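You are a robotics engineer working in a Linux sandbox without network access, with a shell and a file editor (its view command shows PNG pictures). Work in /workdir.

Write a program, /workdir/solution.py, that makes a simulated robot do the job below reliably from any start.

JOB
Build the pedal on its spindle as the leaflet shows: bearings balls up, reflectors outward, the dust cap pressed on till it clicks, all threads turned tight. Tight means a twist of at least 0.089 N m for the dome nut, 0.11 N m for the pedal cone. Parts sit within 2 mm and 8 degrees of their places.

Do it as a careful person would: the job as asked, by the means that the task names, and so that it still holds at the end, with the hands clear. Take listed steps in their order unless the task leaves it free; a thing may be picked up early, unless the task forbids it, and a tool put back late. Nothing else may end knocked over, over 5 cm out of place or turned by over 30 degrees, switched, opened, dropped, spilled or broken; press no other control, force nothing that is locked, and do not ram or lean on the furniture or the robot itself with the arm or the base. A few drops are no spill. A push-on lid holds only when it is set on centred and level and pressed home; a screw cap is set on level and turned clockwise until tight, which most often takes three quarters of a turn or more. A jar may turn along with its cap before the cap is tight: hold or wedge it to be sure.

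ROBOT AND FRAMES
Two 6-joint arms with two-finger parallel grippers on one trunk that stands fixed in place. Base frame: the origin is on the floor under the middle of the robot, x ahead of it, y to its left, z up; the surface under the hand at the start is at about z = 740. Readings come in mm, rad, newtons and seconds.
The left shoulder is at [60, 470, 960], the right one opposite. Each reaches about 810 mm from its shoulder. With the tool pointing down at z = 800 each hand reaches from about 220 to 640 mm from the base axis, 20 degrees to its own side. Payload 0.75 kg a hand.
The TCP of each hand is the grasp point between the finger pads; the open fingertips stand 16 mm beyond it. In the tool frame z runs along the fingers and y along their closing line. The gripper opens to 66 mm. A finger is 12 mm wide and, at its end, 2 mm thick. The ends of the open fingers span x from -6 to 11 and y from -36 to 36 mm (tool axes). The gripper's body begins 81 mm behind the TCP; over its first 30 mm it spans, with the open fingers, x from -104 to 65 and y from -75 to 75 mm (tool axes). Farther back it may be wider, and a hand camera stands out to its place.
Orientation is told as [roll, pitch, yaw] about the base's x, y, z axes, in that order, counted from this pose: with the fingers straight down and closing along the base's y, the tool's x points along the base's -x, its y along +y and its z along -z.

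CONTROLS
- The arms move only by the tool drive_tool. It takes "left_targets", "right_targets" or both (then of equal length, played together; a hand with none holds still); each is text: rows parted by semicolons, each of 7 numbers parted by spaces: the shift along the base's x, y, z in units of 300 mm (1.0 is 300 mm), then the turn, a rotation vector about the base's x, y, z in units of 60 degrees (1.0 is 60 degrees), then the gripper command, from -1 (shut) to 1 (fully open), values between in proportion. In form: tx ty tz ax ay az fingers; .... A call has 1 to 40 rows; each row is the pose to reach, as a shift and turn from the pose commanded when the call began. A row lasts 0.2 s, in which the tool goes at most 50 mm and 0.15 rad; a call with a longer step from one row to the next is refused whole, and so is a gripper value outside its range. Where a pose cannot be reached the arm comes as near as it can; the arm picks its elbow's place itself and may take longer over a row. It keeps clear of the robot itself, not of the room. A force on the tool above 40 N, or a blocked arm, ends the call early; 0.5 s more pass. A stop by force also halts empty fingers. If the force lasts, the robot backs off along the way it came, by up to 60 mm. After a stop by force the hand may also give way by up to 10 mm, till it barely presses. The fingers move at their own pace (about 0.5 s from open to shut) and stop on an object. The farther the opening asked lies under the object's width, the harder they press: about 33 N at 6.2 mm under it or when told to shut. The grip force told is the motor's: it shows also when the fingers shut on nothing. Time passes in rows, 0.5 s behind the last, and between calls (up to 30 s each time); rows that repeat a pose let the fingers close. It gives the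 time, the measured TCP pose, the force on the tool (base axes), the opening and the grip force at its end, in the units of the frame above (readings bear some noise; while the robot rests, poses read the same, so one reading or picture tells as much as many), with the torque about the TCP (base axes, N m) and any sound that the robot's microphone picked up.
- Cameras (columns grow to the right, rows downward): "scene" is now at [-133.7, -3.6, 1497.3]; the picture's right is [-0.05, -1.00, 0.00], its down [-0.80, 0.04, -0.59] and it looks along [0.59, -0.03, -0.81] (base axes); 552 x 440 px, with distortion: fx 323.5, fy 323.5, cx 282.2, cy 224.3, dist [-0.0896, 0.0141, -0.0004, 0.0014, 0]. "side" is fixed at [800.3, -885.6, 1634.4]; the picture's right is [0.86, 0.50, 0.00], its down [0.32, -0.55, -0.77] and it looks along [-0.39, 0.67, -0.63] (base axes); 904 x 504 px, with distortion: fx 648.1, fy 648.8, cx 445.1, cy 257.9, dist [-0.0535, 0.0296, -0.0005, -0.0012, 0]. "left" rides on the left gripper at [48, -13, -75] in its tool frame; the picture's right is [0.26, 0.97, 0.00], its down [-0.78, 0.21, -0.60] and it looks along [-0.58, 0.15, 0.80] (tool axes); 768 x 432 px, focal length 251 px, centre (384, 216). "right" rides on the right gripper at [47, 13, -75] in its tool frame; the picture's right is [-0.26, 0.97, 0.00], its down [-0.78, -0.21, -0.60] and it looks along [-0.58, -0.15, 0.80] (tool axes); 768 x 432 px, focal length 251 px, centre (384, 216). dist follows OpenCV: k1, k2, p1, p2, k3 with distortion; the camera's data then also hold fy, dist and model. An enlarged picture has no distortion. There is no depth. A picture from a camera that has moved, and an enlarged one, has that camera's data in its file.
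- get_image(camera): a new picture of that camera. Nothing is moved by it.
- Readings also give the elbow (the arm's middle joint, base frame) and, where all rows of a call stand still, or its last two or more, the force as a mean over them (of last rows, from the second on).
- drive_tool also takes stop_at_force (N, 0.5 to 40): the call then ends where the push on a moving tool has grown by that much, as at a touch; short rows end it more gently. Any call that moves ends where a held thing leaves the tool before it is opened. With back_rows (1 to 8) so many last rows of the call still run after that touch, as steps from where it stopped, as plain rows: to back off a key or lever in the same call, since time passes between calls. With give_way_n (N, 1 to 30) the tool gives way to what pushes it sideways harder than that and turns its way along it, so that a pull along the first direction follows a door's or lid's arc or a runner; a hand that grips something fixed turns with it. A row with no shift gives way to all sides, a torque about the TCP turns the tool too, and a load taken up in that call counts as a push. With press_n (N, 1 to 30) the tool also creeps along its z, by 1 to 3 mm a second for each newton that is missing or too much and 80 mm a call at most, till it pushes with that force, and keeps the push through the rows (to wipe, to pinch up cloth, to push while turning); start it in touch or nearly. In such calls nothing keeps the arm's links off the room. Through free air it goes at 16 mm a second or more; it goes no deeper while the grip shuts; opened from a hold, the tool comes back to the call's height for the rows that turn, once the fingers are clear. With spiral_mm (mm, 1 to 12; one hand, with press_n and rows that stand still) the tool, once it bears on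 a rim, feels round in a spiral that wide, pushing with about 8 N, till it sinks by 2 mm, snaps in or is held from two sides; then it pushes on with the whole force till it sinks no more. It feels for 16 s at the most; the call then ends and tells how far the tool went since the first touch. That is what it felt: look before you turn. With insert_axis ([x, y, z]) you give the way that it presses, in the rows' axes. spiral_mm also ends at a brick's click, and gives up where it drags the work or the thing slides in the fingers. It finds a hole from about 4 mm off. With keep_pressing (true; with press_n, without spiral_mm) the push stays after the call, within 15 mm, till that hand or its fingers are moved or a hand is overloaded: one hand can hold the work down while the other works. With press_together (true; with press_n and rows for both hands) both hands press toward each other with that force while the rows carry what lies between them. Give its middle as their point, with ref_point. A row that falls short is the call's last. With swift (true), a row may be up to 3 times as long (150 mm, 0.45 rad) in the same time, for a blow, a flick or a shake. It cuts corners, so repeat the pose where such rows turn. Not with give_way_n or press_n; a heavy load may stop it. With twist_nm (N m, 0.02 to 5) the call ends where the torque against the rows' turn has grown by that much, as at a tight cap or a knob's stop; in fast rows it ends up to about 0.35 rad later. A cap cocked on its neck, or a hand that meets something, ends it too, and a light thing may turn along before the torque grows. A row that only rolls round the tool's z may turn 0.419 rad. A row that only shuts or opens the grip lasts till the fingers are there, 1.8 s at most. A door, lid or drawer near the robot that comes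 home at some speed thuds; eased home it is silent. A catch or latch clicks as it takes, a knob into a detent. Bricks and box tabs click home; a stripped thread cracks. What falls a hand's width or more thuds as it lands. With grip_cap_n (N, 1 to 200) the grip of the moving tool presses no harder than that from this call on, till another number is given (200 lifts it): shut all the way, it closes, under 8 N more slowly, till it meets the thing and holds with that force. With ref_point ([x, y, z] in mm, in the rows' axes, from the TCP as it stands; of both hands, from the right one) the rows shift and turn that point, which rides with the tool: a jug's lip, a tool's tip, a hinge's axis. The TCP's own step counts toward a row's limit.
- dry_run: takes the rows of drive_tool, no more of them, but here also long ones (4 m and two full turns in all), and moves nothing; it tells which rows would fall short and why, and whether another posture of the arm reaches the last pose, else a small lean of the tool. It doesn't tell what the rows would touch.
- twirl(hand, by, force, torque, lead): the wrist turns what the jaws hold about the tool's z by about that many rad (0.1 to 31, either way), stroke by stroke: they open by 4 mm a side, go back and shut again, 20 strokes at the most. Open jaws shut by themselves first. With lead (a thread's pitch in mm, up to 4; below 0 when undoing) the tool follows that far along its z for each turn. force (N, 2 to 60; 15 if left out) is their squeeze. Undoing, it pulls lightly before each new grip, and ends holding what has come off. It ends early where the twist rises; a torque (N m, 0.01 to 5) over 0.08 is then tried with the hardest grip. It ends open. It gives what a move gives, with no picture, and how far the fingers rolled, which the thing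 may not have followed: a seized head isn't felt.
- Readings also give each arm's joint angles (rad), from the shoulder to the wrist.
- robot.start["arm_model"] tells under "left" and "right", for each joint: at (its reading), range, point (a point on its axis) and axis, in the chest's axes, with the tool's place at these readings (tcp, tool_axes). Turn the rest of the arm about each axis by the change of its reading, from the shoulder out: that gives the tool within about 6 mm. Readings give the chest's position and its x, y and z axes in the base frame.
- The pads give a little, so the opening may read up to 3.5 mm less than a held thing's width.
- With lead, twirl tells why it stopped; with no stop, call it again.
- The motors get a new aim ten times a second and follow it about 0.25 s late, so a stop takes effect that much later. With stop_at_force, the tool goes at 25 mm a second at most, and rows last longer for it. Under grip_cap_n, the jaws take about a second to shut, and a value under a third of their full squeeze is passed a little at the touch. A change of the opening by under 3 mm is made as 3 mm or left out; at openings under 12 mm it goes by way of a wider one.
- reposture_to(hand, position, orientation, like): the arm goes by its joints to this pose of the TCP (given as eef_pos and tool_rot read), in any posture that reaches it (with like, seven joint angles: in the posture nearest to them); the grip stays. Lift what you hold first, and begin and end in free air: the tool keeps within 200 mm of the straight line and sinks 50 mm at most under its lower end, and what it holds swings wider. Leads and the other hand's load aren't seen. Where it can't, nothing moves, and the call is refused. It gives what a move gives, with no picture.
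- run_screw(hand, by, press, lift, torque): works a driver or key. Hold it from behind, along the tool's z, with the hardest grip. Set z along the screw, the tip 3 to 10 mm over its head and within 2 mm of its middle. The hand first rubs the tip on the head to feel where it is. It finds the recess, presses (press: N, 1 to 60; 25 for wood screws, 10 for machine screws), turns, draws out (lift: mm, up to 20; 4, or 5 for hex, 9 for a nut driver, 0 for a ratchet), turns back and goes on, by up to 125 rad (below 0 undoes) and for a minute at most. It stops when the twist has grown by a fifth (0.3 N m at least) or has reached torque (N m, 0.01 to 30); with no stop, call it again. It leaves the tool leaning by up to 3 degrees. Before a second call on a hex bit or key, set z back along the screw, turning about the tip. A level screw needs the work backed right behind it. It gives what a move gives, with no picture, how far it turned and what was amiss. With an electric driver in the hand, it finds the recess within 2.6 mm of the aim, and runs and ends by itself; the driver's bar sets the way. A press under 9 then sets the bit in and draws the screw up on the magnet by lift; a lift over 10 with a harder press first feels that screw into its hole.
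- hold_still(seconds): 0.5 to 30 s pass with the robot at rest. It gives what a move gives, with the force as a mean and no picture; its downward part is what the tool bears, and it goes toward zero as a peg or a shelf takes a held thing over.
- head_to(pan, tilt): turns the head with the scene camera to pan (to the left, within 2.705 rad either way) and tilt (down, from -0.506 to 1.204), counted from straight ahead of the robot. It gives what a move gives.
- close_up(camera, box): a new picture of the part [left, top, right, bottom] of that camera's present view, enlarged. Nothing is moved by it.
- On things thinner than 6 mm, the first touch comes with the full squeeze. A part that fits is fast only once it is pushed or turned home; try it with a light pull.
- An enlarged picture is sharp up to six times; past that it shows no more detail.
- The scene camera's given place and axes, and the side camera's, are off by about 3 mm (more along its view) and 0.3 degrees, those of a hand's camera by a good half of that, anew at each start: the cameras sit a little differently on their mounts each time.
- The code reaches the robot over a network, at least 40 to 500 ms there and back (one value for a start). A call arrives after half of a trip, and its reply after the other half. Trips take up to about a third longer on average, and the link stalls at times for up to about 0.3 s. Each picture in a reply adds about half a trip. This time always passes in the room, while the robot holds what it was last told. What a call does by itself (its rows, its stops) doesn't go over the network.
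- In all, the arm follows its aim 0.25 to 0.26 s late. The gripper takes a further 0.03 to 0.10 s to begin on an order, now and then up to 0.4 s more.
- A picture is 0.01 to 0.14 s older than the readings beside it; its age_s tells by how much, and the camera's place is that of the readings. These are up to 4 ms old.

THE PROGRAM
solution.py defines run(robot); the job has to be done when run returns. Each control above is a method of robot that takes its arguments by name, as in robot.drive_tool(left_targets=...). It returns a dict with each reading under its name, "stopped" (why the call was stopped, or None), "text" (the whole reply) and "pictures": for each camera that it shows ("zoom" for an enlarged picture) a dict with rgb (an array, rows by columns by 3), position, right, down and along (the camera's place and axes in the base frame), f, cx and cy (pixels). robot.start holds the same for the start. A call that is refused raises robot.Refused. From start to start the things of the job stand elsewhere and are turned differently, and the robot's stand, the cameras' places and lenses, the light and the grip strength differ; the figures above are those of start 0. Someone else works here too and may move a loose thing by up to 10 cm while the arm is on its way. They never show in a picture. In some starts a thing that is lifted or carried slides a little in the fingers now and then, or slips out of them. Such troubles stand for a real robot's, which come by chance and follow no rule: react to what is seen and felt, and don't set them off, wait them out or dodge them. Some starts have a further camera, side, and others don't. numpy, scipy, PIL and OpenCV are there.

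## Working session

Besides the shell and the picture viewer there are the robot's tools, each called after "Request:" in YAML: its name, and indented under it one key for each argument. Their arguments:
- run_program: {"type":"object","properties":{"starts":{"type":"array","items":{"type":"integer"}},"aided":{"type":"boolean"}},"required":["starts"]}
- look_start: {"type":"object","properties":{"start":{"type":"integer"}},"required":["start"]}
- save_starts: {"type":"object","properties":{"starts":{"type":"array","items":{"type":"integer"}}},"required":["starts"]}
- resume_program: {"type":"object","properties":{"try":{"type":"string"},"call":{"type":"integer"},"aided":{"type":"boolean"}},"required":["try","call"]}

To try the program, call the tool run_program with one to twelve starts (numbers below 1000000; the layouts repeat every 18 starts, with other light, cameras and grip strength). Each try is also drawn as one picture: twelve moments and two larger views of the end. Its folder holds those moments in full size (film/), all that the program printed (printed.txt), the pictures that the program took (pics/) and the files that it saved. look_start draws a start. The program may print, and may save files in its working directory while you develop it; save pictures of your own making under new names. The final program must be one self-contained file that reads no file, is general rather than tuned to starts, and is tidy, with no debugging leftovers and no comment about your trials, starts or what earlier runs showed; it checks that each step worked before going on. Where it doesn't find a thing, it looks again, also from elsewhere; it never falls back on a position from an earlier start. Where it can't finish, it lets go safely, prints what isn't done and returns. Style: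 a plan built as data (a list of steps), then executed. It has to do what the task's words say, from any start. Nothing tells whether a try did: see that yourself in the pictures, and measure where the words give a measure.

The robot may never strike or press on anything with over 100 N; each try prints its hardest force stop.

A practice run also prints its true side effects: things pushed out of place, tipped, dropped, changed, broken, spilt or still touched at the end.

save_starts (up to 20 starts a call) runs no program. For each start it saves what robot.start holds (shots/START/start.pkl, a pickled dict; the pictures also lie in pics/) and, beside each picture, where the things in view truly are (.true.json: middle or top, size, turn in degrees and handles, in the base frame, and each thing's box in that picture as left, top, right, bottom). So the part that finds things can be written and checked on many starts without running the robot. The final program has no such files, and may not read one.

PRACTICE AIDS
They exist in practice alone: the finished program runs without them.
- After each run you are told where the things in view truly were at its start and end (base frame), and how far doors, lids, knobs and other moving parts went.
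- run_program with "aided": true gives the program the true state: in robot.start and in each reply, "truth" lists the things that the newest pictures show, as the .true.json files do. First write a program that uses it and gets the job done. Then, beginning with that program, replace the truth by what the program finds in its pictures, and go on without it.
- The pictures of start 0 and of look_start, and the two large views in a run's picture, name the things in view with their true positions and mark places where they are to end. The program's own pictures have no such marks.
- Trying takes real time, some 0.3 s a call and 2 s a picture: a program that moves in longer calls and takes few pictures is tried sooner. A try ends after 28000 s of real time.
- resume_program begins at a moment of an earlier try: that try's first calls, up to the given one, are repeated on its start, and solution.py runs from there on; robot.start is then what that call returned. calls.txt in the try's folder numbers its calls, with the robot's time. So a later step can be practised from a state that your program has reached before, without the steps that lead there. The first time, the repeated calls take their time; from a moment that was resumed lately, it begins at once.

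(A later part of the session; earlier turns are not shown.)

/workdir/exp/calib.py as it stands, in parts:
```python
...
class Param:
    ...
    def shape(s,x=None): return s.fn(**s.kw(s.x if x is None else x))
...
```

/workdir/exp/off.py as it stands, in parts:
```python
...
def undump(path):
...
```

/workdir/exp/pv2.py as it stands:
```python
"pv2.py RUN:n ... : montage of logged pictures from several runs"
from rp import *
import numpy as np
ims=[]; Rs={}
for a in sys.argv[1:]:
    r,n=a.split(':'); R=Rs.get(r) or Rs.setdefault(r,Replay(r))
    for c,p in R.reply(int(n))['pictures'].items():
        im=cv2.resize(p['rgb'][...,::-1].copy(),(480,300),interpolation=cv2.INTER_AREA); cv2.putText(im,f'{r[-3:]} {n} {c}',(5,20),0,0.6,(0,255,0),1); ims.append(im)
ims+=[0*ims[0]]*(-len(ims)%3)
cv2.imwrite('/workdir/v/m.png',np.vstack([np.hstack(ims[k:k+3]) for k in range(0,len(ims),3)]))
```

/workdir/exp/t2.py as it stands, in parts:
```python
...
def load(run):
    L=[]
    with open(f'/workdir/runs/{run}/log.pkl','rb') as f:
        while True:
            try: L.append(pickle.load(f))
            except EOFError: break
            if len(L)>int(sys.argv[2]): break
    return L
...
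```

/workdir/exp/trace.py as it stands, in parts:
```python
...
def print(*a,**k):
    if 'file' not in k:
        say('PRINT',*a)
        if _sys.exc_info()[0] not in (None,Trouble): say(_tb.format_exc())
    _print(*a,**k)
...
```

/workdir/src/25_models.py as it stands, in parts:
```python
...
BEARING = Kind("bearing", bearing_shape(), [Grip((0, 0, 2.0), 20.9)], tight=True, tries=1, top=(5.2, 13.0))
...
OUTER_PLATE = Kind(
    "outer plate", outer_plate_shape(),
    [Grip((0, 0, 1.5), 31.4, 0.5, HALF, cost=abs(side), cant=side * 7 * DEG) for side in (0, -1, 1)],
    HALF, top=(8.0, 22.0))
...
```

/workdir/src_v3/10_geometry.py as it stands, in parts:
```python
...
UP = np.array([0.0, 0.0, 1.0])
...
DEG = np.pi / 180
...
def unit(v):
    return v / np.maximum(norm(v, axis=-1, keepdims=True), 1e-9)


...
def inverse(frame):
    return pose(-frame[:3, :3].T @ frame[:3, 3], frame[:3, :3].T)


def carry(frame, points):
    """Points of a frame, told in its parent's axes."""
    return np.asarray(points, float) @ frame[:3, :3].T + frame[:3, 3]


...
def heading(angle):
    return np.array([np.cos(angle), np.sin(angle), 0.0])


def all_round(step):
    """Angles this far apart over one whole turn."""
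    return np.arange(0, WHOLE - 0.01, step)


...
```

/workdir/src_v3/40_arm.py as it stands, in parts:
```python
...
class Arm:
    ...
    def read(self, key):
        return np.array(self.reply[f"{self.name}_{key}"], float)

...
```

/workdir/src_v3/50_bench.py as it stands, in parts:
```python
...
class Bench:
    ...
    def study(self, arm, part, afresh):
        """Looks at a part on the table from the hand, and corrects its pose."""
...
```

View /workdir/v/m.png

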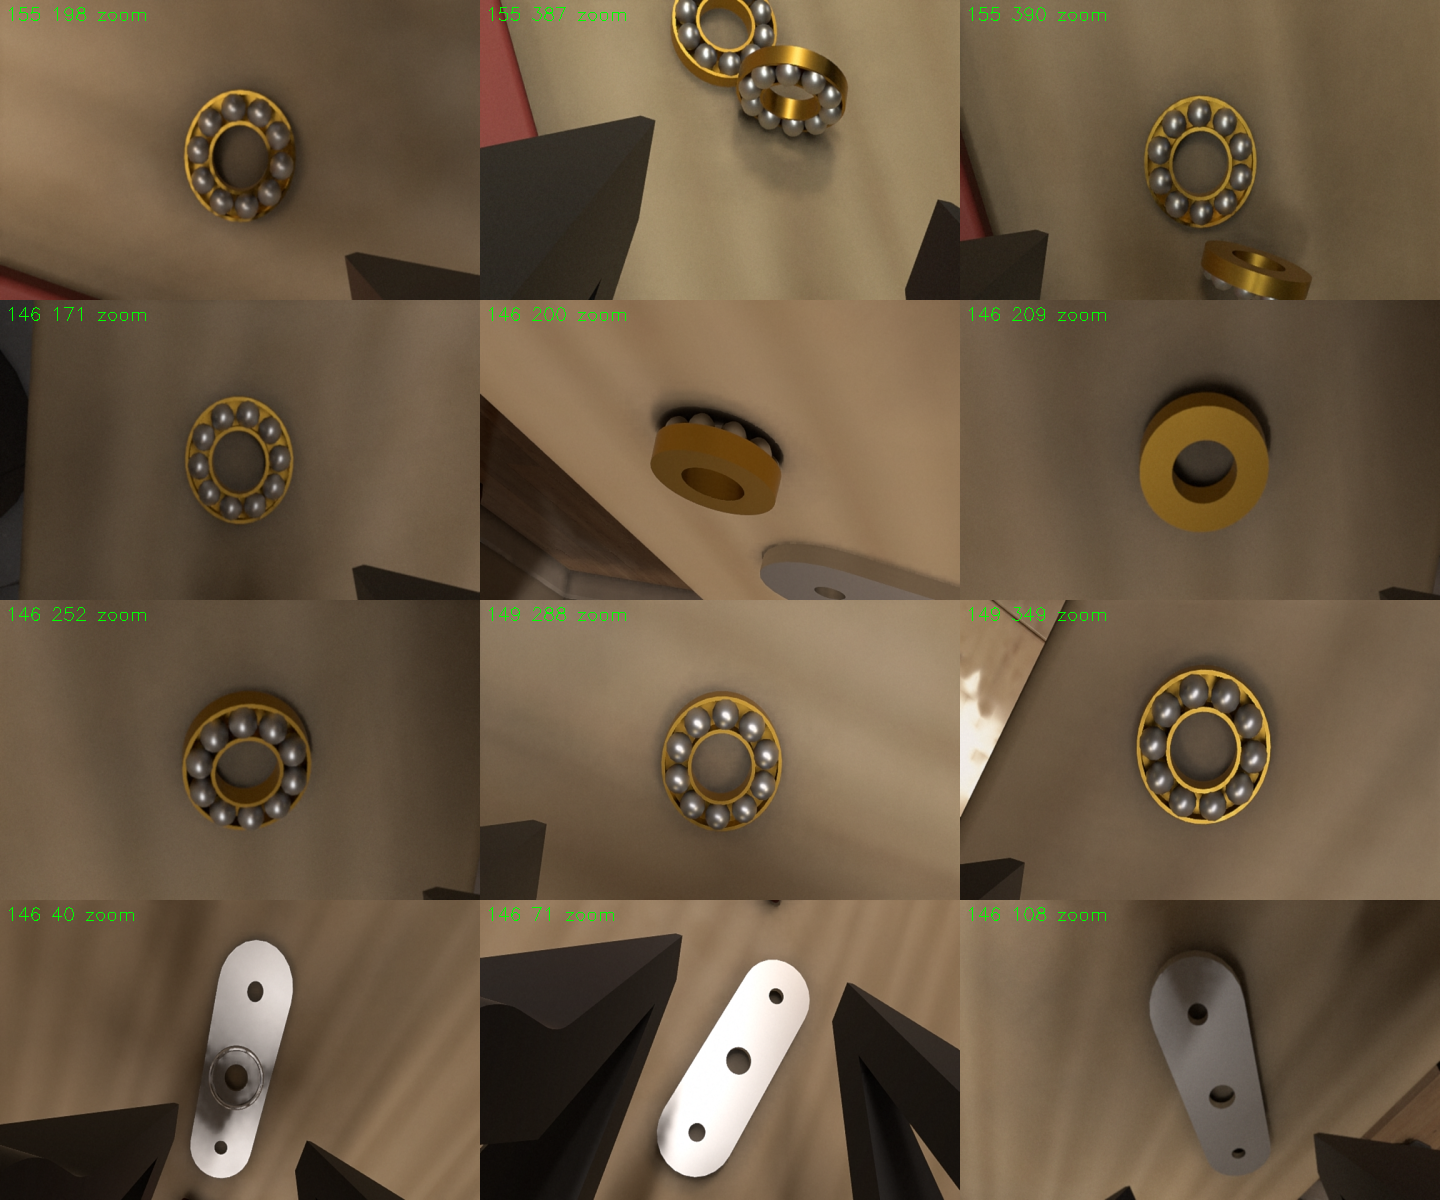

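```bash
cd /workdir/exp; python3 pv2.py 049_start146:283 049_start146:316 049_start149:390 049_start149:433 049_start149:465 049_start155:422; cd ..; cat src/30_fit.py
```

```text
# ---------------------------------------------------------------- fitting shapes to pictures

class Picture:
    """An undistorted picture with maps of its edges."""

    def __init__(self, data):
        self.rgb, self.f, self.centre = data["rgb"], data["f"], np.array([data["cx"], data["cy"]])
        self.size = np.array(self.rgb.shape[1::-1])
        u, _, vt = np.linalg.svd(np.array([data["right"], data["down"], data["along"]]).T)
        self.told = pose(data["position"], u @ vt)
        self.light = np.log(self.rgb.astype(np.float32) + 20)
        self.tensor = self._tensor(self.light, 1.1)
        self.responses = {}

    @staticmethod
    def _tensor(light, blur):
        smooth = cv2.GaussianBlur(light, (0, 0), blur)
        gx, gy = (cv2.Sobel(smooth, cv2.CV_32F, i, 1 - i, scale=1 / 8) for i in (1, 0))
        return np.dstack([(gx * gx).sum(2), (gx * gy).sum(2), (gy * gy).sum(2)])

    @staticmethod
    def _strength(tensor, nx, ny):
        """The contrast of edges whose normal is near (nx, ny)."""
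        across = tensor[..., 0] * nx * nx + 2 * tensor[..., 1] * nx * ny + tensor[..., 2] * ny * ny
        along = tensor[..., 0] + tensor[..., 2] - across
        return np.sqrt(np.maximum(across - 5 * along, 0))

    @cached_property
    def colours(self):
        """For each material, how well each pixel fits it, from 0 to 1; a rim of zeros is added."""
        mixer = np.float32([[1 / 3, 1, 0], [1 / 3, -1, 1], [1 / 3, 0, -1]])
        features = self.light @ mixer - np.float32([5.05, 0.15, 0.25])
        wood = features[np.all(abs(features) < (0.7, 0.15, 0.14), axis=2)]
        features -= np.median(np.vstack([wood[::9], np.zeros((500, 3))]), axis=0)
        odds = np.array([np.exp(-0.5 * np.sum(((features - m[:3]) / m[3:]) ** 2, 2)) for m in MATERIALS])
        rivals = odds[WOOD] + odds[RED] + 0.02
        shares = [odd / (rivals + odd * (material > RED)) for material, odd in enumerate(odds)]
        return np.pad(shares, ((0, 0), (1, 1), (1, 1)))

    def lookup(self, maps, layers, pixels, shrink=1):
        """Values at these pixels in maps that have a rim and may be shrunken."""
        spots = np.clip((pixels + 0.5) / shrink + 1, 0, np.array(maps.shape[:0:-1]) - 1).astype(int)
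        return maps[layers, spots[..., 1], spots[..., 0]]

    def project(self, points):
        """Pixels of points in the camera's axes."""
        return self.f * points[..., :2] / np.maximum(points[..., 2:], 1e-3) + self.centre

    def shows(self, pixels, margin=3):
        return np.all((pixels > margin) & (pixels < self.size - 1 - margin), axis=-1)

    def crossings(self, pixels, normals, reach, keep=5):
        """Offsets along the normals, and clearness from 0 to 1, of the best edges near each pixel."""
        offsets = np.arange(-reach - 1, reach + 2, dtype=float)
        tangents = normals[:, ::-1] * [1, -1]
        tensor = 0
        for aside in (-2, 0, 2):
            spots = (pixels + aside * tangents)[:, None] + offsets[:, None] * normals[:, None]
            tensor = tensor + cv2.remap(self.tensor, spots.astype(np.float32), None, cv2.INTER_LINEAR) / 3
        profile = self._strength(tensor, normals[:, :1], normals[:, 1:])
        before, here, after = profile[:, :-2], profile[:, 1:-1], profile[:, 2:]
        clear = np.where((here > before) & (here >= after), here ** 2 / (here ** 2 + 0.03 ** 2), 0)
        fine = offsets[1:-1] + np.clip(0.5 * (after - before) / np.maximum(2 * here - before - after, 1e-6), -0.5, 0.5)
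        best = np.argsort(-clear * np.exp(-0.5 * (fine / reach) ** 2), axis=1)[:, :keep]
        return np.take_along_axis(fine, best, 1), np.take_along_axis(clear, best, 1)

    def response(self, shrink):
        """For eight directions, how much an edge near each pixel of a shrunken picture stands out."""
        if shrink not in self.responses:
            small = cv2.resize(self.light, None, fx=1 / shrink, fy=1 / shrink, interpolation=cv2.INTER_AREA)
            tensor, layers = self._tensor(small, 0.8), []
            for angle in np.arange(8) * np.pi / 8:
                strength = self._strength(tensor, float(np.cos(angle)), float(np.sin(angle)))
                clear = strength ** 2 / (strength ** 2 + (0.04 * shrink ** 0.5) ** 2)
                layers.append(cv2.GaussianBlur(clear, (0, 0), 0.8) - 0.5 * cv2.GaussianBlur(clear, (0, 0), 5))
            self.responses[shrink] = np.pad(layers, ((0, 0), (1, 1), (1, 1)))
        return self.responses[shrink]

    def edginess(self, pixels, normals, shrink):
        directions = np.round(np.arctan2(normals[:, 1], normals[:, 0]) * 8 / np.pi).astype(int) % 8
        return self.lookup(self.response(shrink), directions, pixels, shrink)


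@dataclass(eq=False)
class Sight:
    """Pictures taken from one camera pose, with the bodies that ride along and block the view."""
    pictures: list
    pose: np.ndarray
    spread: np.ndarray = None
    riders: list = field(default_factory=list)

    def samples(self, body, picture, others=()):
        """The body's edge samples in plain view: points, pixels, pixel normals and weights."""
        eye = self.pose[:3, 3]
        points, tangents, weights = body.shape.outline(carry(inverse(body.pose), eye))
        points, tangents = carry(body.pose, points), tangents @ body.pose[:3, :3].T
        back = inverse(self.pose)
        local = carry(back, points)
        pixels = picture.project(local)
        chosen = np.flatnonzero((weights > 0) & (local[:, 2] > 12) & picture.shows(pixels))
        chosen = chosen[~self.hidden(points[chosen], [body, *others])]
        along = picture.project(carry(back, points[chosen] + 0.1 * tangents[chosen])) - pixels[chosen]
        weights = weights[chosen] * np.minimum(1, norm(along, axis=1) * 10 * body.shape.step / 4)
        return points[chosen], pixels[chosen], unit(along)[:, ::-1] * [1, -1], weights

    def faces(self, body, others=()):
        """The body's coloured samples in plain view, but for steel that mirrors the table: points and materials."""
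        faces = body.shape.faces
        points, normals = carry(body.pose, faces[:, :3]), faces[:, 3:6] @ body.pose[:3, :3].T
        materials, rays = faces[:, 6].astype(int), unit(self.pose[:3, 3] - points)
        facing = np.sum(rays * normals, 1)
        mirrors = (materials == STEEL) & (2 * facing * normals[:, 2] < rays[:, 2])
        chosen = (facing > 0.15) & ~mirrors & ~self.hidden(points, [body, *others])
        return points[chosen], materials[chosen]

    def pixels(self, picture, points):
        return picture.project(carry(inverse(self.pose), points))

    def likeness(self, body, others=(), weights=None):
        """How well the last picture has the body's colours, from 0 to 1; a map may weigh its pixels."""
        picture = self.pictures[-1]
        points, materials = self.faces(body, others)
        pixels = self.pixels(picture, points)
        fits = picture.lookup(picture.colours, materials, pixels)
        if weights is not None:
            fits = fits * picture.lookup(weights, 0, pixels)
        return fits.sum() / (picture.shows(pixels, -1).sum() + 0.5)

    def brightness(self, points, bodies):
        """The last picture's log brightness at those of the points that are in plain view."""
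        picture = self.pictures[-1]
        pixels = self.pixels(picture, points)
        columns, rows = np.int32(pixels[picture.shows(pixels) & ~self.hidden(points, bodies)]).T
        return cv2.GaussianBlur(picture.light.mean(2), (0, 0), 2)[rows, columns]

    def hidden(self, points, bodies):
        hidden = np.zeros(len(points), bool)
        for body in {id(b): b for b in bodies}.values():
            hidden |= body.hides(points, self.pose[:3, 3])
        local = carry(inverse(self.pose), points)
        for rider in self.riders:
            hidden |= rider.hides(local, np.zeros(3))
        return hidden

    def pixel_rates(self, picture, points):
        """How the pixels of points move as the points move: N x 2 x 3."""
        local = carry(inverse(self.pose), points)
        axes = self.pose[:3, :3].T
        return picture.f / local[:, 2, None, None] * (axes[:2] - (local[:, :2] / local[:, 2:])[:, :, None] * axes[2])


def doubt(across, up, tilt, yaw):
    """The covariance of a pose that may be off by so many mm and degrees."""
    return np.diag(np.maximum([across, across, up, tilt * DEG, tilt * DEG, yaw * DEG], 1e-4) ** 2)


def doubt_at(covariance, lever):
    """A pose's covariance, told for an origin that lies farther on by the lever."""
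    shift = np.eye(6)
    shift[:3, 3:] = np.cross(lever, np.eye(3))
    return shift @ covariance @ shift.T


def twist_rates(rates, points, origin):
    """Extends rates by a point's shift to rates by a twist about the origin."""
    arms = (points - origin).reshape(len(points), *[1] * (rates.ndim - 2), 3)
    return np.concatenate([rates, np.cross(arms, rates)], -1)


def fit(sights, bodies, others=(), reaches=(12, 6, 3), priors=None, free=None):
    """Refines the sights and bodies that have a spread, and rates each body's support from 0 to 1.

    Returns the covariance of each of them.
    """
    free = free or [item for item in [*sights, *bodies] if item.spread is not None]
    columns = {item: slice(6 * k, 6 * k + 6) for k, item in enumerate(free)}
    means = {item: (priors or {}).get(item, item.pose) for item in free}
    stiffness = block_diag(np.zeros((0, 0)), *[np.linalg.inv(item.spread) for item in free])
    everything = [*bodies, *others]
    system = stiffness
    for reach in reaches:
        blocks = []
        for sight, (index, body) in itertools.product(sights, enumerate(bodies)):
            for picture in sight.pictures:
                points, pixels, normals, weights = sight.samples(body, picture, everything)
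                if len(points):
                    slopes = np.einsum("ni,nij->nj", normals, sight.pixel_rates(picture, points))
                    rows = np.zeros((len(points), len(stiffness)))
                    for item, sign in ((body, 1), (sight, -1)):
                        if item in columns:
                            rows[:, columns[item]] = sign * twist_rates(slopes, points, item.pose[:3, 3])
                    crossings = picture.crossings(pixels, normals, reach)
                    blocks.append((rows, weights, np.full(len(points), index), norm(slopes, axis=1), *crossings))
        if not blocks:
            for body in bodies:
                body.support = 0.0
            break
        rows, weights, owners, scales, offsets, clear = (np.concatenate(part) for part in zip(*blocks))
        drift = np.concatenate([difference(item.pose, means[item]) for item in free] + [np.zeros(0)])
        step = np.zeros(len(stiffness))
        for width in np.geomspace(reach / 2, max(reach / 5, 1.0), 6):
            odds = clear * np.exp(-0.5 * ((offsets - (rows @ step)[:, None]) / width) ** 2)
            total = odds.sum(1) + 1e-9
            trust = weights * total / (total + 0.25) / (width ** 2 + (0.25 * scales) ** 2)
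            system = rows.T @ (rows * trust[:, None]) + stiffness
            step = np.linalg.solve(system, rows.T @ (trust * (odds * offsets).sum(1) / total) - stiffness @ drift)
        for item, own in columns.items():
            item.pose = nudged(item.pose, step[own])
        match = (np.sqrt(clear) * np.exp(-0.5 * ((offsets - (rows @ step)[:, None]) / 1.8) ** 2)).max(1)
        for index, body in enumerate(bodies):
            mine = weights * (owners == index)
            body.support = float(mine @ match / (mine.sum() + 2))
    covariance = np.linalg.inv(system)
    return {item: covariance[own, own] for item, own in columns.items()}


def search(sight, bodies, mover, others=(), count=2500, keep=3):
    """Likely poses of the mover, a body or the sight itself, within about twice its spread."""
    random = np.random.default_rng(0)
    origin, layers = mover.pose[:3, 3], []
    for picture in sight.pictures:
        found = [sight.samples(body, picture, [*bodies, *others]) for body in bodies]
        points, pixels, normals, weights = (np.concatenate(part) for part in zip(*found))
        if len(points) > 5:
            some = slice(None, None, 1 + len(points) // 260)
            rates = twist_rates(sight.pixel_rates(picture, points[some]), points[some], origin)
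            layers.append((picture, pixels[some], rates * (-1 if mover is sight else 1), normals[some], weights[some]))
    if not layers:
        return [mover.pose]
    stiffness = np.linalg.inv(mover.spread)
    metric = sum(np.einsum("nij,nik->jk", rates, rates) / len(rates) for _, _, rates, _, _ in layers) / len(layers)
    travel = np.sqrt(np.trace(metric @ mover.spread))

    def rate(twists, shrink):
        total = -0.012 * np.sum(twists @ stiffness * twists, 1)
        for picture, pixels, rates, normals, weights in layers:
            spots = (pixels.ravel() + twists @ rates.reshape(-1, 6).T).reshape(len(twists), -1, 2)
            total = total + picture.edginess(spots, normals, shrink) @ weights / weights.sum() / len(layers)
        return total

    def distinct(twists, scores, number, apart):
        chosen = []
        for k in np.argsort(-scores)[:400]:
            if all((twists[k] - c) @ metric @ (twists[k] - c) > apart ** 2 for c in chosen):
                chosen.append(twists[k])
                if len(chosen) == number:
                    break
        return np.array(chosen)

    shrink = 4 if travel > 30 else 2
    twists = 1.15 * random.normal(size=(count, 6)) @ np.linalg.cholesky(mover.spread).T
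    twists[0] = 0
    for width in (2.5, 1.5, 0.9):
        seeds = distinct(twists, rate(twists, shrink), 12, 2.5 * shrink)
        jitter = np.linalg.cholesky(np.linalg.inv(metric / (0.6 * width * shrink) ** 2 + 4 * stiffness))
        brood = np.repeat(seeds, count // 30, 0)
        twists = np.vstack([seeds, brood + random.normal(size=brood.shape) @ jitter.T])
    return [nudged(mover.pose, t) for t in distinct(twists, rate(twists, 2), keep, 2.5 * shrink)]


def settle_on(sight, bodies, mover, others=(), keep=3):
    """Puts the mover at the best of its likely poses, and tells the bodies' support there."""
    start, tried = mover.pose, []
    for candidate in search(sight, bodies, mover, others, keep=keep):
        mover.pose = candidate
        fit([sight], bodies, others, (8, 4, 3), {mover: start}, [mover])
        drift = difference(mover.pose, start)
        supports = [body.support for body in bodies]
        tried.append((np.mean(supports) - 0.003 * drift @ np.linalg.solve(mover.spread, drift), mover.pose, supports))
    _, mover.pose, supports = max(tried, key=lambda outcome: outcome[0])
    for body, support in zip(bodies, supports):
        body.support = support
    return np.mean(supports)
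```

View /workdir/v/m.png

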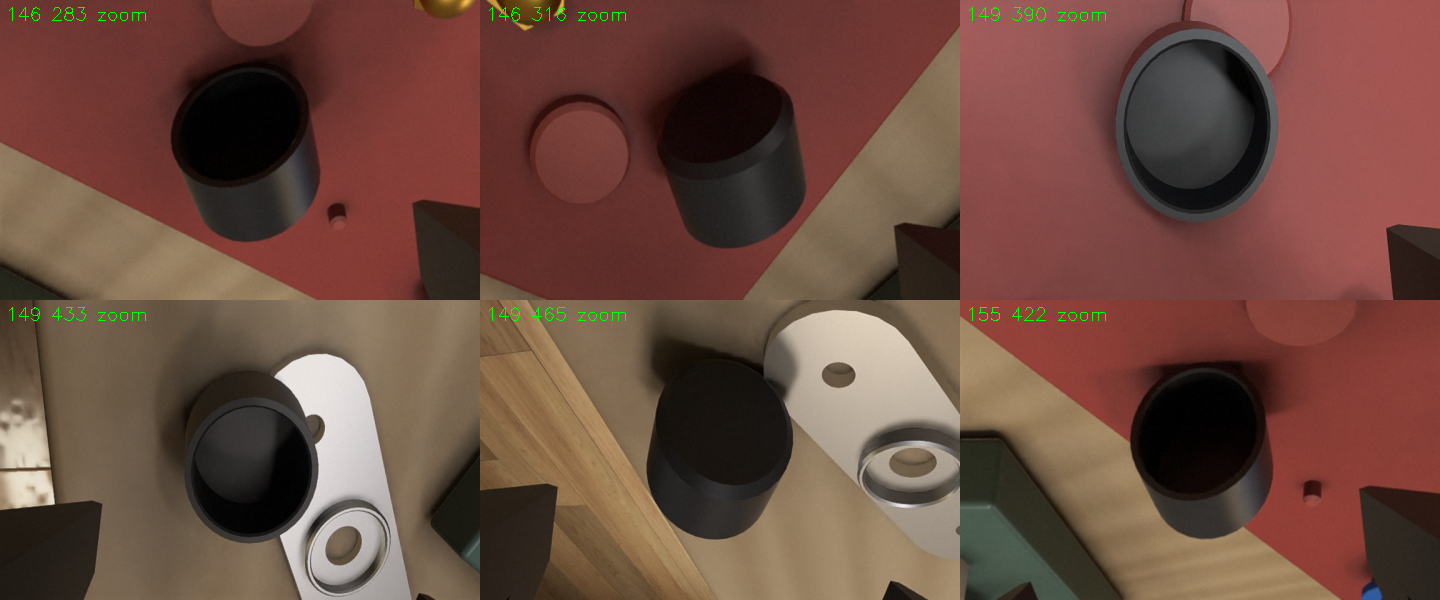

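```bash
cd /workdir; cat exp/dump.py exp/off.py; ls dumps; du -sh dumps; df -h . | tail -1; sed -n '/^def bearing_shape/,/^def studded/p;/^def outer_plate_shape/,/^def washer/p;/^def cap_shape/,/^$/p' src/25_models.py; grep -n "def ring\|def circle\|def around\|def heading\|def all_round" -A4 src/*.py
```

```text
"replays runs with their own program and dumps the worker before each look of interest: dumps/RUN/N_method.pkl"
from rp import *
for run in sys.argv[1:]:
    d=f'/workdir/dumps/{run}'; os.system(f'rm -rf {d}'); os.makedirs(d); os.chdir(d)
    G={'__name__':'__main__'}; exec(compile(open(f'/workdir/runs/{run}/solution.py').read(),'sol','exec'),G)
    G['_draw']=lambda *a,**k:None
    def rec(s,name,kw,r):
        if 'truth' in r: G['Rec'].truth=r['truth']
        if G['Rec'].n>1800: raise KeyError
    G['Rec']._rec=rec
    def dumper(name):
        def f(w,*a,**k):
            b=getattr(w,'bench',w)
            for arm in b.arms: arm.reply={k:v for k,v in arm.reply.items() if k!='pictures'}
            with open(f"{G['Rec'].n:04d}_{name}.pkl",'wb') as f: G['_P'](f).dump((w,a,k))
        return f
    for c,name in(('Fitter','inspect'),('Fitter','unseated'),('Worker','travel'),('Bench','study'),('Bench','track_landmarks'),('Fitter','recover')): G['_wrap'](G[c],name,dumper(name))
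    G['_wrap'](G['Sight'],'likeness',None,lambda s,r,st,b,*a,**k: sys._getframe(2).f_code.co_name=='unseated' and G['say'](f"LIKE {b.name} {b.support:.2f} {r:.2f} level {sys._getframe(2).f_locals['level']:.0f}"))
    G['run'](Replay(run))
"offline access to the dumps with the current src"
import os; os.environ["OPENBLAS_NUM_THREADS"]="1"
import sys; sys.path.insert(0,'/workdir/exp')
exec(open('/workdir/exp/dev.py').read())
from rp import Replay
K6=np.array([1,1,1,57.3,57.3,57.3])
_OBJ={n:v for n,v in list(globals().items()) if isinstance(v,Kind)}; _OBJ.update({n+'.s':v.shape for n,v in list(_OBJ.items())}); _OBJ.update({f'mat{i}':k[0] for i,k in enumerate(KIT)})
_R={}
def undump(path):
    if not path.startswith('/'): path='/workdir/dumps/'+path
    run=path.split('/')[-2]; n=int(os.path.basename(path)[:4])
    if run not in _R: _R.clear(); _R[run]=Replay(run)
    robot=_R[run]; robot.n=n
    class U(pickle.Unpickler):
        def persistent_load(s,n): return robot if n=='robot' else _OBJ.get(n) or globals()[n]
    w,a,k=U(open(path,'rb')).load()
    return w,a,k,robot
def truth(robot,word,n=None):
    n=n or robot.n
    for m in range(n,-1,-1):
        t=[t for t in robot.L.get(m,{}).get('truth',[]) if word in t['name']]
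        if t: return m,t
class _Trial(Fitter): pass
Part.snags=[]
Part.phantoms=[]
044_start108
044_start109
044_start110
044_start111
044_start112
044_start113
044_start115
044_start117
044_start119
044_start121
044_start123
044_start124
823M	dumps
/dev/vda        252G   21G   61G  26% /
def bearing_shape(radius=10.43, hole=5.2, cage=3.65):
    shape = Shape(2.0).lathe(0, 0, [(radius, 0), (radius, cage)], (0.7, 1)).circle(0, 0, cage, hole, weight=1.5)
    return shape.ring_patch(0, 0, cage / 2, radius, BRASS, 0).ring_patch(0, 0, cage, radius - 0.5, BRASS)


def washer_shape(radius=7.96, hole=3.39, height=1.6):
    shape = Shape(1.5).lathe(0, 0, [(radius, 0), (radius, height)], (0.1, 1))
    return shape.circle(0, 0, height, hole).ring_patch(0, 0, height, 5.7, PALE)


def nut_shape(corner=7.55, hexagon=7.95, dome=6.22, centre=7.7):
    shape = Shape(1.5).prism(polygon(0, 0, corner, 6, np.pi / 6), 0, hexagon, 0, (0.7, 0.5, 1))
    shape.ring_patch(0, 0, centre + 0.77 * dome, 0.64 * dome, BRASS, 50)
    shape.ring_patch(0, 0, hexagon / 2, 0.87 * corner, BRASS, 0, 6)
    for rise, girth in ((0.5, 0.87), (0.85, 0.55)):
        shape.drum(0, 0, hexagon, centre + rise * dome, girth * dome)
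    return shape.ball(0, 0, centre, dome, hexagon)


def cone_shape(radius=10.7, face=10.25, hole=4.28, height=9.2, bevel=0.67):
    profile = [(face, 0), (radius, bevel), (radius, height - bevel), (face, height)]
    shape = Shape(1.8).lathe(0, 0, profile, (0.6, 1, 1, 0.6))
    for z, slope in ((height, 90), (0, -90)):
        shape.circle(0, 0, z, hole, (slope, slope), 2).ring_patch(0, 0, z, 7.2, STEEL, slope)
    return shape.ring_patch(0, 0, height / 2, radius, STEEL, 0, 24)


def cap_shape(radius=14.74, face=12.76, side=17.0, height=19.0):
def cap_shape(radius=14.74, face=12.76, side=17.0, height=19.0):
    shape = Shape(2.0).lathe(0, 0, [(radius, 0), (radius, side), (face, height)], (0.7, 1, 0.7))
    shape = Shape(2.0).lathe(0, 0, [(radius, 0), (radius, side), (face, height)], (0.7, 1, 0.7))
    return shape.ring_patch(0, 0, height, 9, BLACK).ring_patch(0, 0, side / 2, radius, BLACK, 0)
    return shape.ring_patch(0, 0, height, 9, BLACK).ring_patch(0, 0, side / 2, radius, BLACK, 0)



def barrel_shape(radius=8.94, hole=5.4, height=66.0, bevel=0.45, mouth=0.8):
    shape = Shape(2.0).lathe(0, 0, [(radius, 0), (radius, height - bevel), (radius - bevel, height)], (0.7, 2, 0))
    shape.solids.pop()
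    for z in (6, 24, 42, 60):
        shape.ring_patch(0, 0, z, radius, STEEL, 0)
    return shape.circle(0, 0, height - mouth, hole, weight=2).ring_patch(0, 0, height, 7.3, PALE)


def block_shape(back=-11.0, front=13.9, width=24.0, height=66.0, hole=3.34, slot=(7.07, 12.0, 14.1), mouth=9.6):
    """Its origin is under the hole, and its slot faces +x."""
    w, (floor, lip, s), m = width / 2, slot, mouth / 2
    half = [(back, -w), (front, -w), (front, -m), (lip, -m), (lip, -s / 2), (floor, -s / 2)]
    shape = Shape(2.0).prism(rectangle((back + front) / 2, 0, front - back, width), 0, height, 0, (1.5, 0.3, 0))
    shape.coat(BLACK).solids.clear()
    shape.solid(rectangle((back + floor) / 2, 0, floor - back, width), 0, height)
    for side in (-1, 1):
        shape.solid(rectangle((back + front) / 2, side * (w + s / 2) / 2, front - back, w - s / 2), 0, height)
        shape.solid(rectangle((lip + front) / 2, side * (w + m) / 2, front - lip, w - m), 0, height)
    shape.prism(half + [(x, -y) for x, y in half[::-1]], height, height, 0, (0, 0, 1.3), solid=False)
    return shape.circle(0, 0, height, hole, weight=1.5)


def reflector_shape(thickness=3.85, width=12.7, height=60.0):
    shape = Shape(2.0).prism(rectangle(0, 0, thickness, width), 0, height, 0, (2.5, 0.4, 2)).coat(AMBER)
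    for z, normal in ((0, -UP), (height, UP)):
        shape.patch([(0, y, z) for y in range(-4, 5, 2)], normal, GLOSS)
    return shape


def strip_shape(thickness, straight=31.9, radius=15.7, hole=5.26):
    """The round-ended strip of both end plates."""
    shape = Shape(2.5)
    for z, slopes, up, weight in ((0, (-90, 0), -UP, 0.3), (thickness, (0, 90), UP, 1)):
        for side in (-1, 1):
            shape.line((-straight, side * radius, z), (straight, side * radius, z), (0, side, 0), up, weight=weight)
            shape.circle(side * straight, 0, z, radius, slopes, weight, (-90 * side, -90 * side + 180))
        shape.circle(0, 0, z, hole, (slopes[0] + slopes[1],) * 2, 1.5)
    ends = [[side * straight, 0] + radius * heading(angle - side * np.pi / 2)[:2]
            for side in (1, -1) for angle in np.linspace(0, np.pi, 7)]
    return shape.solid(ends, 0, thickness).coat(STEEL)


def studded_plate_shape(thickness=3.0, stud=2.95, face=2.0, height=80.6, tab=6.5):
def outer_plate_shape(thickness=3.0, eye=3.25, cup=12.6, bore=11.0, rim=6.7):
    shape = strip_shape(thickness)
    for x in (-STUD_OFFSET, STUD_OFFSET):
        shape.circle(x, 0, thickness, eye, weight=1.5)
    outside, inside = (polygon(0, 0, reach, 8) for reach in (cup + 0.5, bore + 0.8))
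    for k in range(8):
        shape.solid([outside[k - 1], outside[k], inside[k], inside[k - 1]], thickness, 8.0)
    shape.circle(0, 0, rim, cup, weight=0.4).circle(0, 0, rim, bore, weight=0.4)
    return shape.circle(0, 0, thickness, cup, (0, 0), 0.4)


def finger_shape(side):
    """One finger in the tool's axes, as it stands when the gripper is shut."""
    def spots(*rows):
        return np.array(rows, float) * [1, side, 1]

    end = spots((-1.25, -0.13, 16.6), (8.6, -0.03, 17.05), (8.6, 2.4, 16.0), (-1.25, 2.0, 16.0))
    knee = spots((-22.45, 5.76, -43), (20.55, 5.76, -43), (20.55, 27.8, -43), (-22.45, 27.8, -43))
    root = spots(*itertools.product((-26, 30), (7, 30), (-53, -82)))
    shape = Shape(1.5).hull(np.vstack([end, knee])).hull(np.vstack([knee, root])).line(end[0], end[1], -UP, weight=3)
    for k in (0, 2):
        shape.line(end[k], 0.4 * end[k] + 0.6 * knee[k], -UP)
    return shape


def gripper_shape():
    """The gripper without its fingers, in the tool's axes: rail, housing, camera, wrist and palm."""
    shape = Shape(10.0)
    for x0, x1, width, low, high in ((-38, 38, 150, -111, -81), (-106, 0, 52, -165, -81), (36, 66, 50, -100, -71),
                                     (-30, 30, 74, -230, -111), (-22, 22, 44, -81, -77)):
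        shape.solid(rectangle((x0 + x1) / 2, 0, x1 - x0, width), low, high)
    return shape


@dataclass(eq=False)
class Grip:
    """A way to hold a part, told in its own axes."""
    point: tuple            # where the pads meet it
    width: float
    depth: float = 1.0      # how far beyond that point the fingertips must reach at least
    period: float = 0.0     # the fingers close along y turned by the phase and any number of periods; 0 is any turn
    phase: float = 0.0
    cost: float = 0.0
    fits: bool = True       # whether the part can go on the pedal when held so
    cant: float = 0.0       # how far the closing line is off level


@dataclass(eq=False)
class Kind:
    name: str
    shape: Shape
    grips: list
    period: float = 0.0         # the turn after which it looks the same; 0 if it is round
    sides: tuple = ()           # how it can lie other than upright
    tip: float = 40 * DEG       # from this tilt it falls upright
    reversible: bool = False    # whether both ends look alike
    threaded: bool = False
    tight: bool = False         # whether it must be pressed home
    tries: int = 0              # after so many at the spindle's shoulder it is let go to find its own way
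    squeeze: float = 9.0        # how far under its width the fingers are told to shut
    drop: float = 8.0           # how far above its seat it may be let go
    mouth: tuple = ()           # points in an opening that only its top has, and points beside it
    top: tuple = None           # the height at which the fingertips press it home, and their opening

    @property
    def radius(self):
        return norm(self.shape.corners[:, :2], axis=1).max()

    def settled(self, axes):
        """How it comes to rest when it is let go turned so."""
        ups = [rz(yaw) @ rest[2] for rest in (np.eye(3), *self.sides) for yaw in all_round(self.period or DEG)]
        return swing(axes @ max(ups, key=lambda up: up @ axes[2]), UP) @ axes

    def fall(self, axes):
        """How far its middle goes if it is too thin to stay on its rim, and is let go leaning over so."""
        topples = axes[2, 2] < 0 and not self.sides
        return topples * self.radius * (1 + axes[2, 2]) * unit(axes[:, 2] * (1, 1, 0))


JIG = Kind("jig", jig_shape(), [Grip((0, 0, 28.5), 21.2, 3.0)], HALF)
SEAL = Kind("seal", seal_shape(), [Grip((0, 0, 1.5), 24.0, 0.5)], reversible=True, tries=2, top=(3.0, 13.5))
BEARING = Kind("bearing", bearing_shape(), [Grip((0, 0, 2.0), 20.9)], tight=True, tries=1, top=(5.2, 13.0))
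STUDDED_PLATE = Kind(
    "studded plate", studded_plate_shape(),
    [Grip((0, 0, 1.5), 31.4, 0.5, HALF, cost=3.0)]
    + [Grip((x, 0, 62.0), 5.9, period=HALF, phase=QUARTER) for x in (-STUD_OFFSET, STUD_OFFSET)],
    HALF, sides=(rx(99 * DEG),), tip=28 * DEG, top=(3.0, 16.0))
BARREL = Kind(
    "barrel", barrel_shape(), [Grip((0, 0, 55.0), 17.9), Grip((0, 0, 33.0), 17.9, fits=False)],
    sides=(rx(QUARTER),), tip=0, reversible=True, tries=5, squeeze=3.5, top=(66.0, 13.0))
BLOCK = Kind(
    "tread block", block_shape(),
    [Grip((0, 0, 55.0), 24.0, period=HALF), Grip((0, 0, 33.0), 24.0, period=HALF, fits=False)]
    + [Grip((1.45, 0, z), 24.9, period=HALF, phase=QUARTER, cost=1.0, fits=False) for z in (55.0, 33.0)],
    WHOLE, sides=tuple(rx(QUARTER) @ rz(k * QUARTER) for k in range(4)), tip=0, squeeze=3.5, top=(66.0, 14.0),
    mouth=tuple(list(itertools.product((8, 9.5, 11), across, (66,)))
                for across in ((-6, -3, 0, 3, 6), (-10.5, -8.5, 8.5, 10.5))))
REFLECTOR = Kind(
    "reflector", reflector_shape(),
    [Grip((0, 0, 53.0), 12.7, period=HALF), Grip((0, 0, 53.0), 3.85, period=HALF, phase=QUARTER, cost=2.0),
     Grip((0, 0, 30.0), 12.7, period=HALF, fits=False)],
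    HALF, sides=(ry(QUARTER),), tip=0, reversible=True, squeeze=3.5, drop=17, top=(60.0, 3.0))
OUTER_PLATE = Kind(
    "outer plate", outer_plate_shape(),
    [Grip((0, 0, 1.5), 31.4, 0.5, HALF, cost=abs(side), cant=side * 7 * DEG) for side in (0, -1, 1)],
    HALF, top=(8.0, 22.0))
WASHER = Kind("washer", washer_shape(), [Grip((0, 0, 1.6), 15.9)], reversible=True, top=(1.6, 9.5))
NUT = Kind(
    "dome nut", nut_shape(),
    [Grip((0, 0, 6.4), 13.1, 2.5, SIXTH, QUARTER), Grip((0, 0, 4.5), 15.1, 2.5, SIXTH, cost=3.0, fits=False)],
    SIXTH, sides=(ry(QUARTER),), tip=25 * DEG, threaded=True)
CONE = Kind("cone", cone_shape(), [Grip((0, 0, 6.0), 21.4, 2.0)], sides=(rx(QUARTER),), reversible=True, threaded=True)
CAP = Kind("dust cap", cap_shape(), [Grip((0, 0, 9.0), 29.5)], sides=(rx(QUARTER),), squeeze=4.5, top=(19.0, 12.5))

# What each mat holds, the most striking first, with the places of the posts that some parts are kept on.
KIT = [
    (large_mat_shape(), [(BLOCK, []), (BLOCK, []), (OUTER_PLATE, [(-66, -45, 10)]), (STUDDED_PLATE, []), (BARREL, [])]),
    (small_mat_shape(), [(REFLECTOR, [(45, 55, 0)]), (REFLECTOR, [(93, 55, 0)]), (SEAL, [(-92, -62, 8.3)]),
                         (BEARING, [(-35, -62, 8.3)]), (BEARING, [(20, -3, 8.3)]), (WASHER, [(25, -62, 8.8)]),
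                         (WASHER, [(80, -62, 8.8)]), (CAP, []), (NUT, []), (NUT, []), (CONE, [])])]


@dataclass(eq=False)
class Part(Body):
    kind: Kind = None
    perches: list = field(default_factory=list)
    snags: list = field(default_factory=list)       # the hand's poses at the mishaps with it
    phantoms: list = field(default_factory=list)    # where a close look did not show it
    found: bool = False
    handled: bool = False       # whether it may have fallen anywhere
    seat: np.ndarray = None     # its pose on the jig, once it is fitted
    inverted: bool = False      # whether the end that counts as its top has proved to be its bottom

    @property
    def lying(self):
        return self.pose[2, 2] < 0.5

    def swap_ends(self):
        middle = pose(self.shape.bounds[0])
        self.pose = self.pose @ middle @ pose(axes=rx(HALF)) @ inverse(middle)

    def note_ends(self, inverted):
        """Notes what is known of its ends. If it lies on its side, the other end can count as its top at once."""
        self.inverted = inverted and not self.lying
        if inverted and self.lying:
            self.swap_ends()

    def adopt(self, body):
        """Takes over a fitted body's pose. Of two like ends the upper one counts as the top, else the one that did."""
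        top = UP if abs(body.pose[2, 2]) > 0.3 else self.pose[:3, 2]
        self.pose, self.spread, self.support, self.found = body.pose, body.spread, body.support, True
        if self.kind.reversible and body.pose[:3, 2] @ top < 0:
            self.swap_ends()


src/10_geometry.py:101:def heading(angle):
src/10_geometry.py-102-    return np.array([np.cos(angle), np.sin(angle), 0.0])
src/10_geometry.py-103-
src/10_geometry.py-104-
src/10_geometry.py:105:def all_round(step):
src/10_geometry.py-106-    """Angles this far apart over one whole turn."""
src/10_geometry.py-107-    return np.arange(0, WHOLE - 0.01, step)
src/10_geometry.py-108-
src/10_geometry.py-109-
--
src/10_geometry.py:115:def around(point, radius):
src/10_geometry.py-116-    return np.asarray(point) + radius * np.vstack([np.eye(3), -np.eye(3)])
src/10_geometry.py-117-
src/10_geometry.py-118-
src/10_geometry.py-119-def box(length, width, height):
--
src/20_shape.py:33:    def circle(self, x, y, z, radius, slopes=(90, 90), weight=1.0, arc=(0, 360), rounding=0.0):
src/20_shape.py-34-        """A level circle between two faces whose normals rise by the slopes (degrees) from outward."""
src/20_shape.py-35-        span = (arc[1] - arc[0]) * DEG
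src/20_shape.py-36-        count = self._count(span * radius, int(3 * span))
src/20_shape.py-37-        angles = arc[0] * DEG + span * (np.arange(count) + 0.5) / count
--
src/20_shape.py:61:    def ring_patch(self, x, y, z, radius, material, slope=90, count=12):
src/20_shape.py-62-        out = np.array([heading(a) for a in np.arange(count) * 2 * np.pi / count])
src/20_shape.py-63-        return self.patch([x, y, z] + radius * out, out * np.cos(slope * DEG) + UP * np.sin(slope * DEG), material)
src/20_shape.py-64-
src/20_shape.py-65-    def coat(self, material, count=50):
```

```bash
cd /workdir/exp; cat two.sh; time ./two.sh "python3 dump.py 049_start146 049_start149 >/dev/null 2>&1" "python3 dump.py 049_start155 049_start142 >/dev/null 2>&1"; ls ../dumps/049_*/ | grep -c study
```

```text
#!/bin/bash
# two.sh "cmd1" "cmd2": both at once
timeout 560 bash -c "$1" > /tmp/a.txt 2>&1 & timeout 560 bash -c "$2" > /tmp/b.txt 2>&1; wait; cat /tmp/a.txt /tmp/b.txt
208
real	9m20.011s
user	7m6.793s
sys	0m2.340s
```

```bash
cd /workdir/exp; for d in ../dumps/049_*; do echo $d $(ls $d | tail -1); done
cat > c1.py <<'E'
exec(open('/workdir/exp/off.py').read())
class _Flip(Fitter): pass
import glob
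out=[]
for pat in sys.argv[2:]:
  for f in sorted(glob.glob(f'/workdir/dumps/{pat}/*_study.pkl')):
    try: b,a,k,R=undump(f)
    except Exception as e: print(f,e); continue
    arm,part=a[:2]
    if part.kind not in (BEARING,OUTER_PLATE) or not k.get('afresh'): continue
    keep=[]; old=b.look
    b.look=lambda *x,**y: keep.append(old(*x,**y)) or keep[-1]
    try: b.study(*a,**k)
    except Exception as e: print(f[-32:],'X',e); continue
    s=keep[-1]; p=s.pictures[-1]
    out.append(dict(f=f[15:-10],name=part.name,rgb=p.rgb,fo=p.f,c=p.centre,cam=s.pose,pose=part.pose,sup=part.support,n=R.n))
pickle.dump(out,open(f'/workdir/cache/ends_{sys.argv[1]}.pkl','wb')); print(len(out))
E
time ./two.sh "python3 c1.py a '049_*'" "python3 c1.py b '044_*'"
```

```text
../dumps/049_start142 snap_15.pkl
../dumps/049_start146 snap_285.pkl
../dumps/049_start149 snap_89.pkl
../dumps/049_start155 snap_424.pkl
umps/049_start142/0104_study.pkl X the outer plate is not where it was
umps/049_start142/0271_study.pkl X the outer plate is not where it was
umps/049_start146/0238_study.pkl X the bearing is not where it was
umps/049_start149/0070_study.pkl X the outer plate is not where it was
umps/049_start149/0123_study.pkl X the outer plate is not where it was
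umps/049_start149/0188_study.pkl X the bearing is not where it was
umps/049_start149/0202_study.pkl X the bearing is not where it was
umps/049_start149/0245_study.pkl X the bearing is not where it was
umps/049_start149/0334_study.pkl X the bearing is not where it was
umps/049_start155/0154_study.pkl X the outer plate is not where it was
umps/049_start155/0226_study.pkl X the bearing is not where it was
umps/049_start155/0239_study.pkl X the bearing is not where it was
umps/049_start155/0263_study.pkl X the bearing is not where it was
108
33
real	1m34.309s
user	1m44.052s
sys	0m2.057s
```

```bash
cd /workdir/exp; cat > c2.py <<'E'
exec(open('/workdir/exp/off.py').read())
S=sum((pickle.load(open(f'/workdir/cache/ends_{k}.pkl','rb')) for k in sys.argv[2]),[])
name=sys.argv[1]
rows=[]
for s in S:
    if name not in s['name']: continue
    L=cv2.GaussianBlur(np.log(s['rgb'].astype(np.float32)+20).mean(2),(0,0),2)
    radii,z=(np.arange(6.6,9.1,0.4),3.65) if name=='bearing' else (np.arange(9,13.6,0.5),5)
    P=np.array([[r*heading(a)+z*UP for r in radii] for a in all_round(15*DEG)])
    loc=carry(inverse(s['cam'])@s['pose'],P.reshape(-1,3)); px=s['fo']*loc[:,:2]/loc[:,2:]+s['c']
    q=np.clip(np.int32(px),0,np.array(L.shape[::-1])-1); B=L[q[:,1],q[:,0]].reshape(P.shape[:2])
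    m1=np.median(np.ptp(B,axis=1)); m2=np.mean(abs(B-np.median(B))); m3=np.median(abs(np.diff(B,2,axis=1)).max(1))
    face=unit(carry(inverse(s['pose']),s['cam'][:3,3]))[2]
    c=px.mean(0); h=int(1.7*np.ptp(px,axis=0).max()/2)+2
    im=cv2.resize(cv2.getRectSubPix(s['rgb'][...,::-1].copy(),(2*h,2*h),tuple(map(float,c))),(128,128),interpolation=cv2.INTER_AREA)
    cv2.putText(im,f"{m1:.2f} {m2:.2f} {m3:.2f}",(1,11),0,0.42,(0,255,0),1); cv2.putText(im,f"{s['f'][9:]} {face:.1f}",(1,124),0,0.42,(0,255,255),1)
    rows.append((m1,im))
ims=[im for _,im in sorted(rows,key=lambda r:r[0])]; ims+=[0*ims[0]]*(-len(ims)%11)
cv2.imwrite('/workdir/v/m.png',np.vstack([np.hstack(ims[k:k+11]) for k in range(0,len(ims),11)]))
E
python3 c2.py bearing ab; cp ../v/m.png ../v/m1.png; python3 c2.py plate ab
```

```text
(no output)
```

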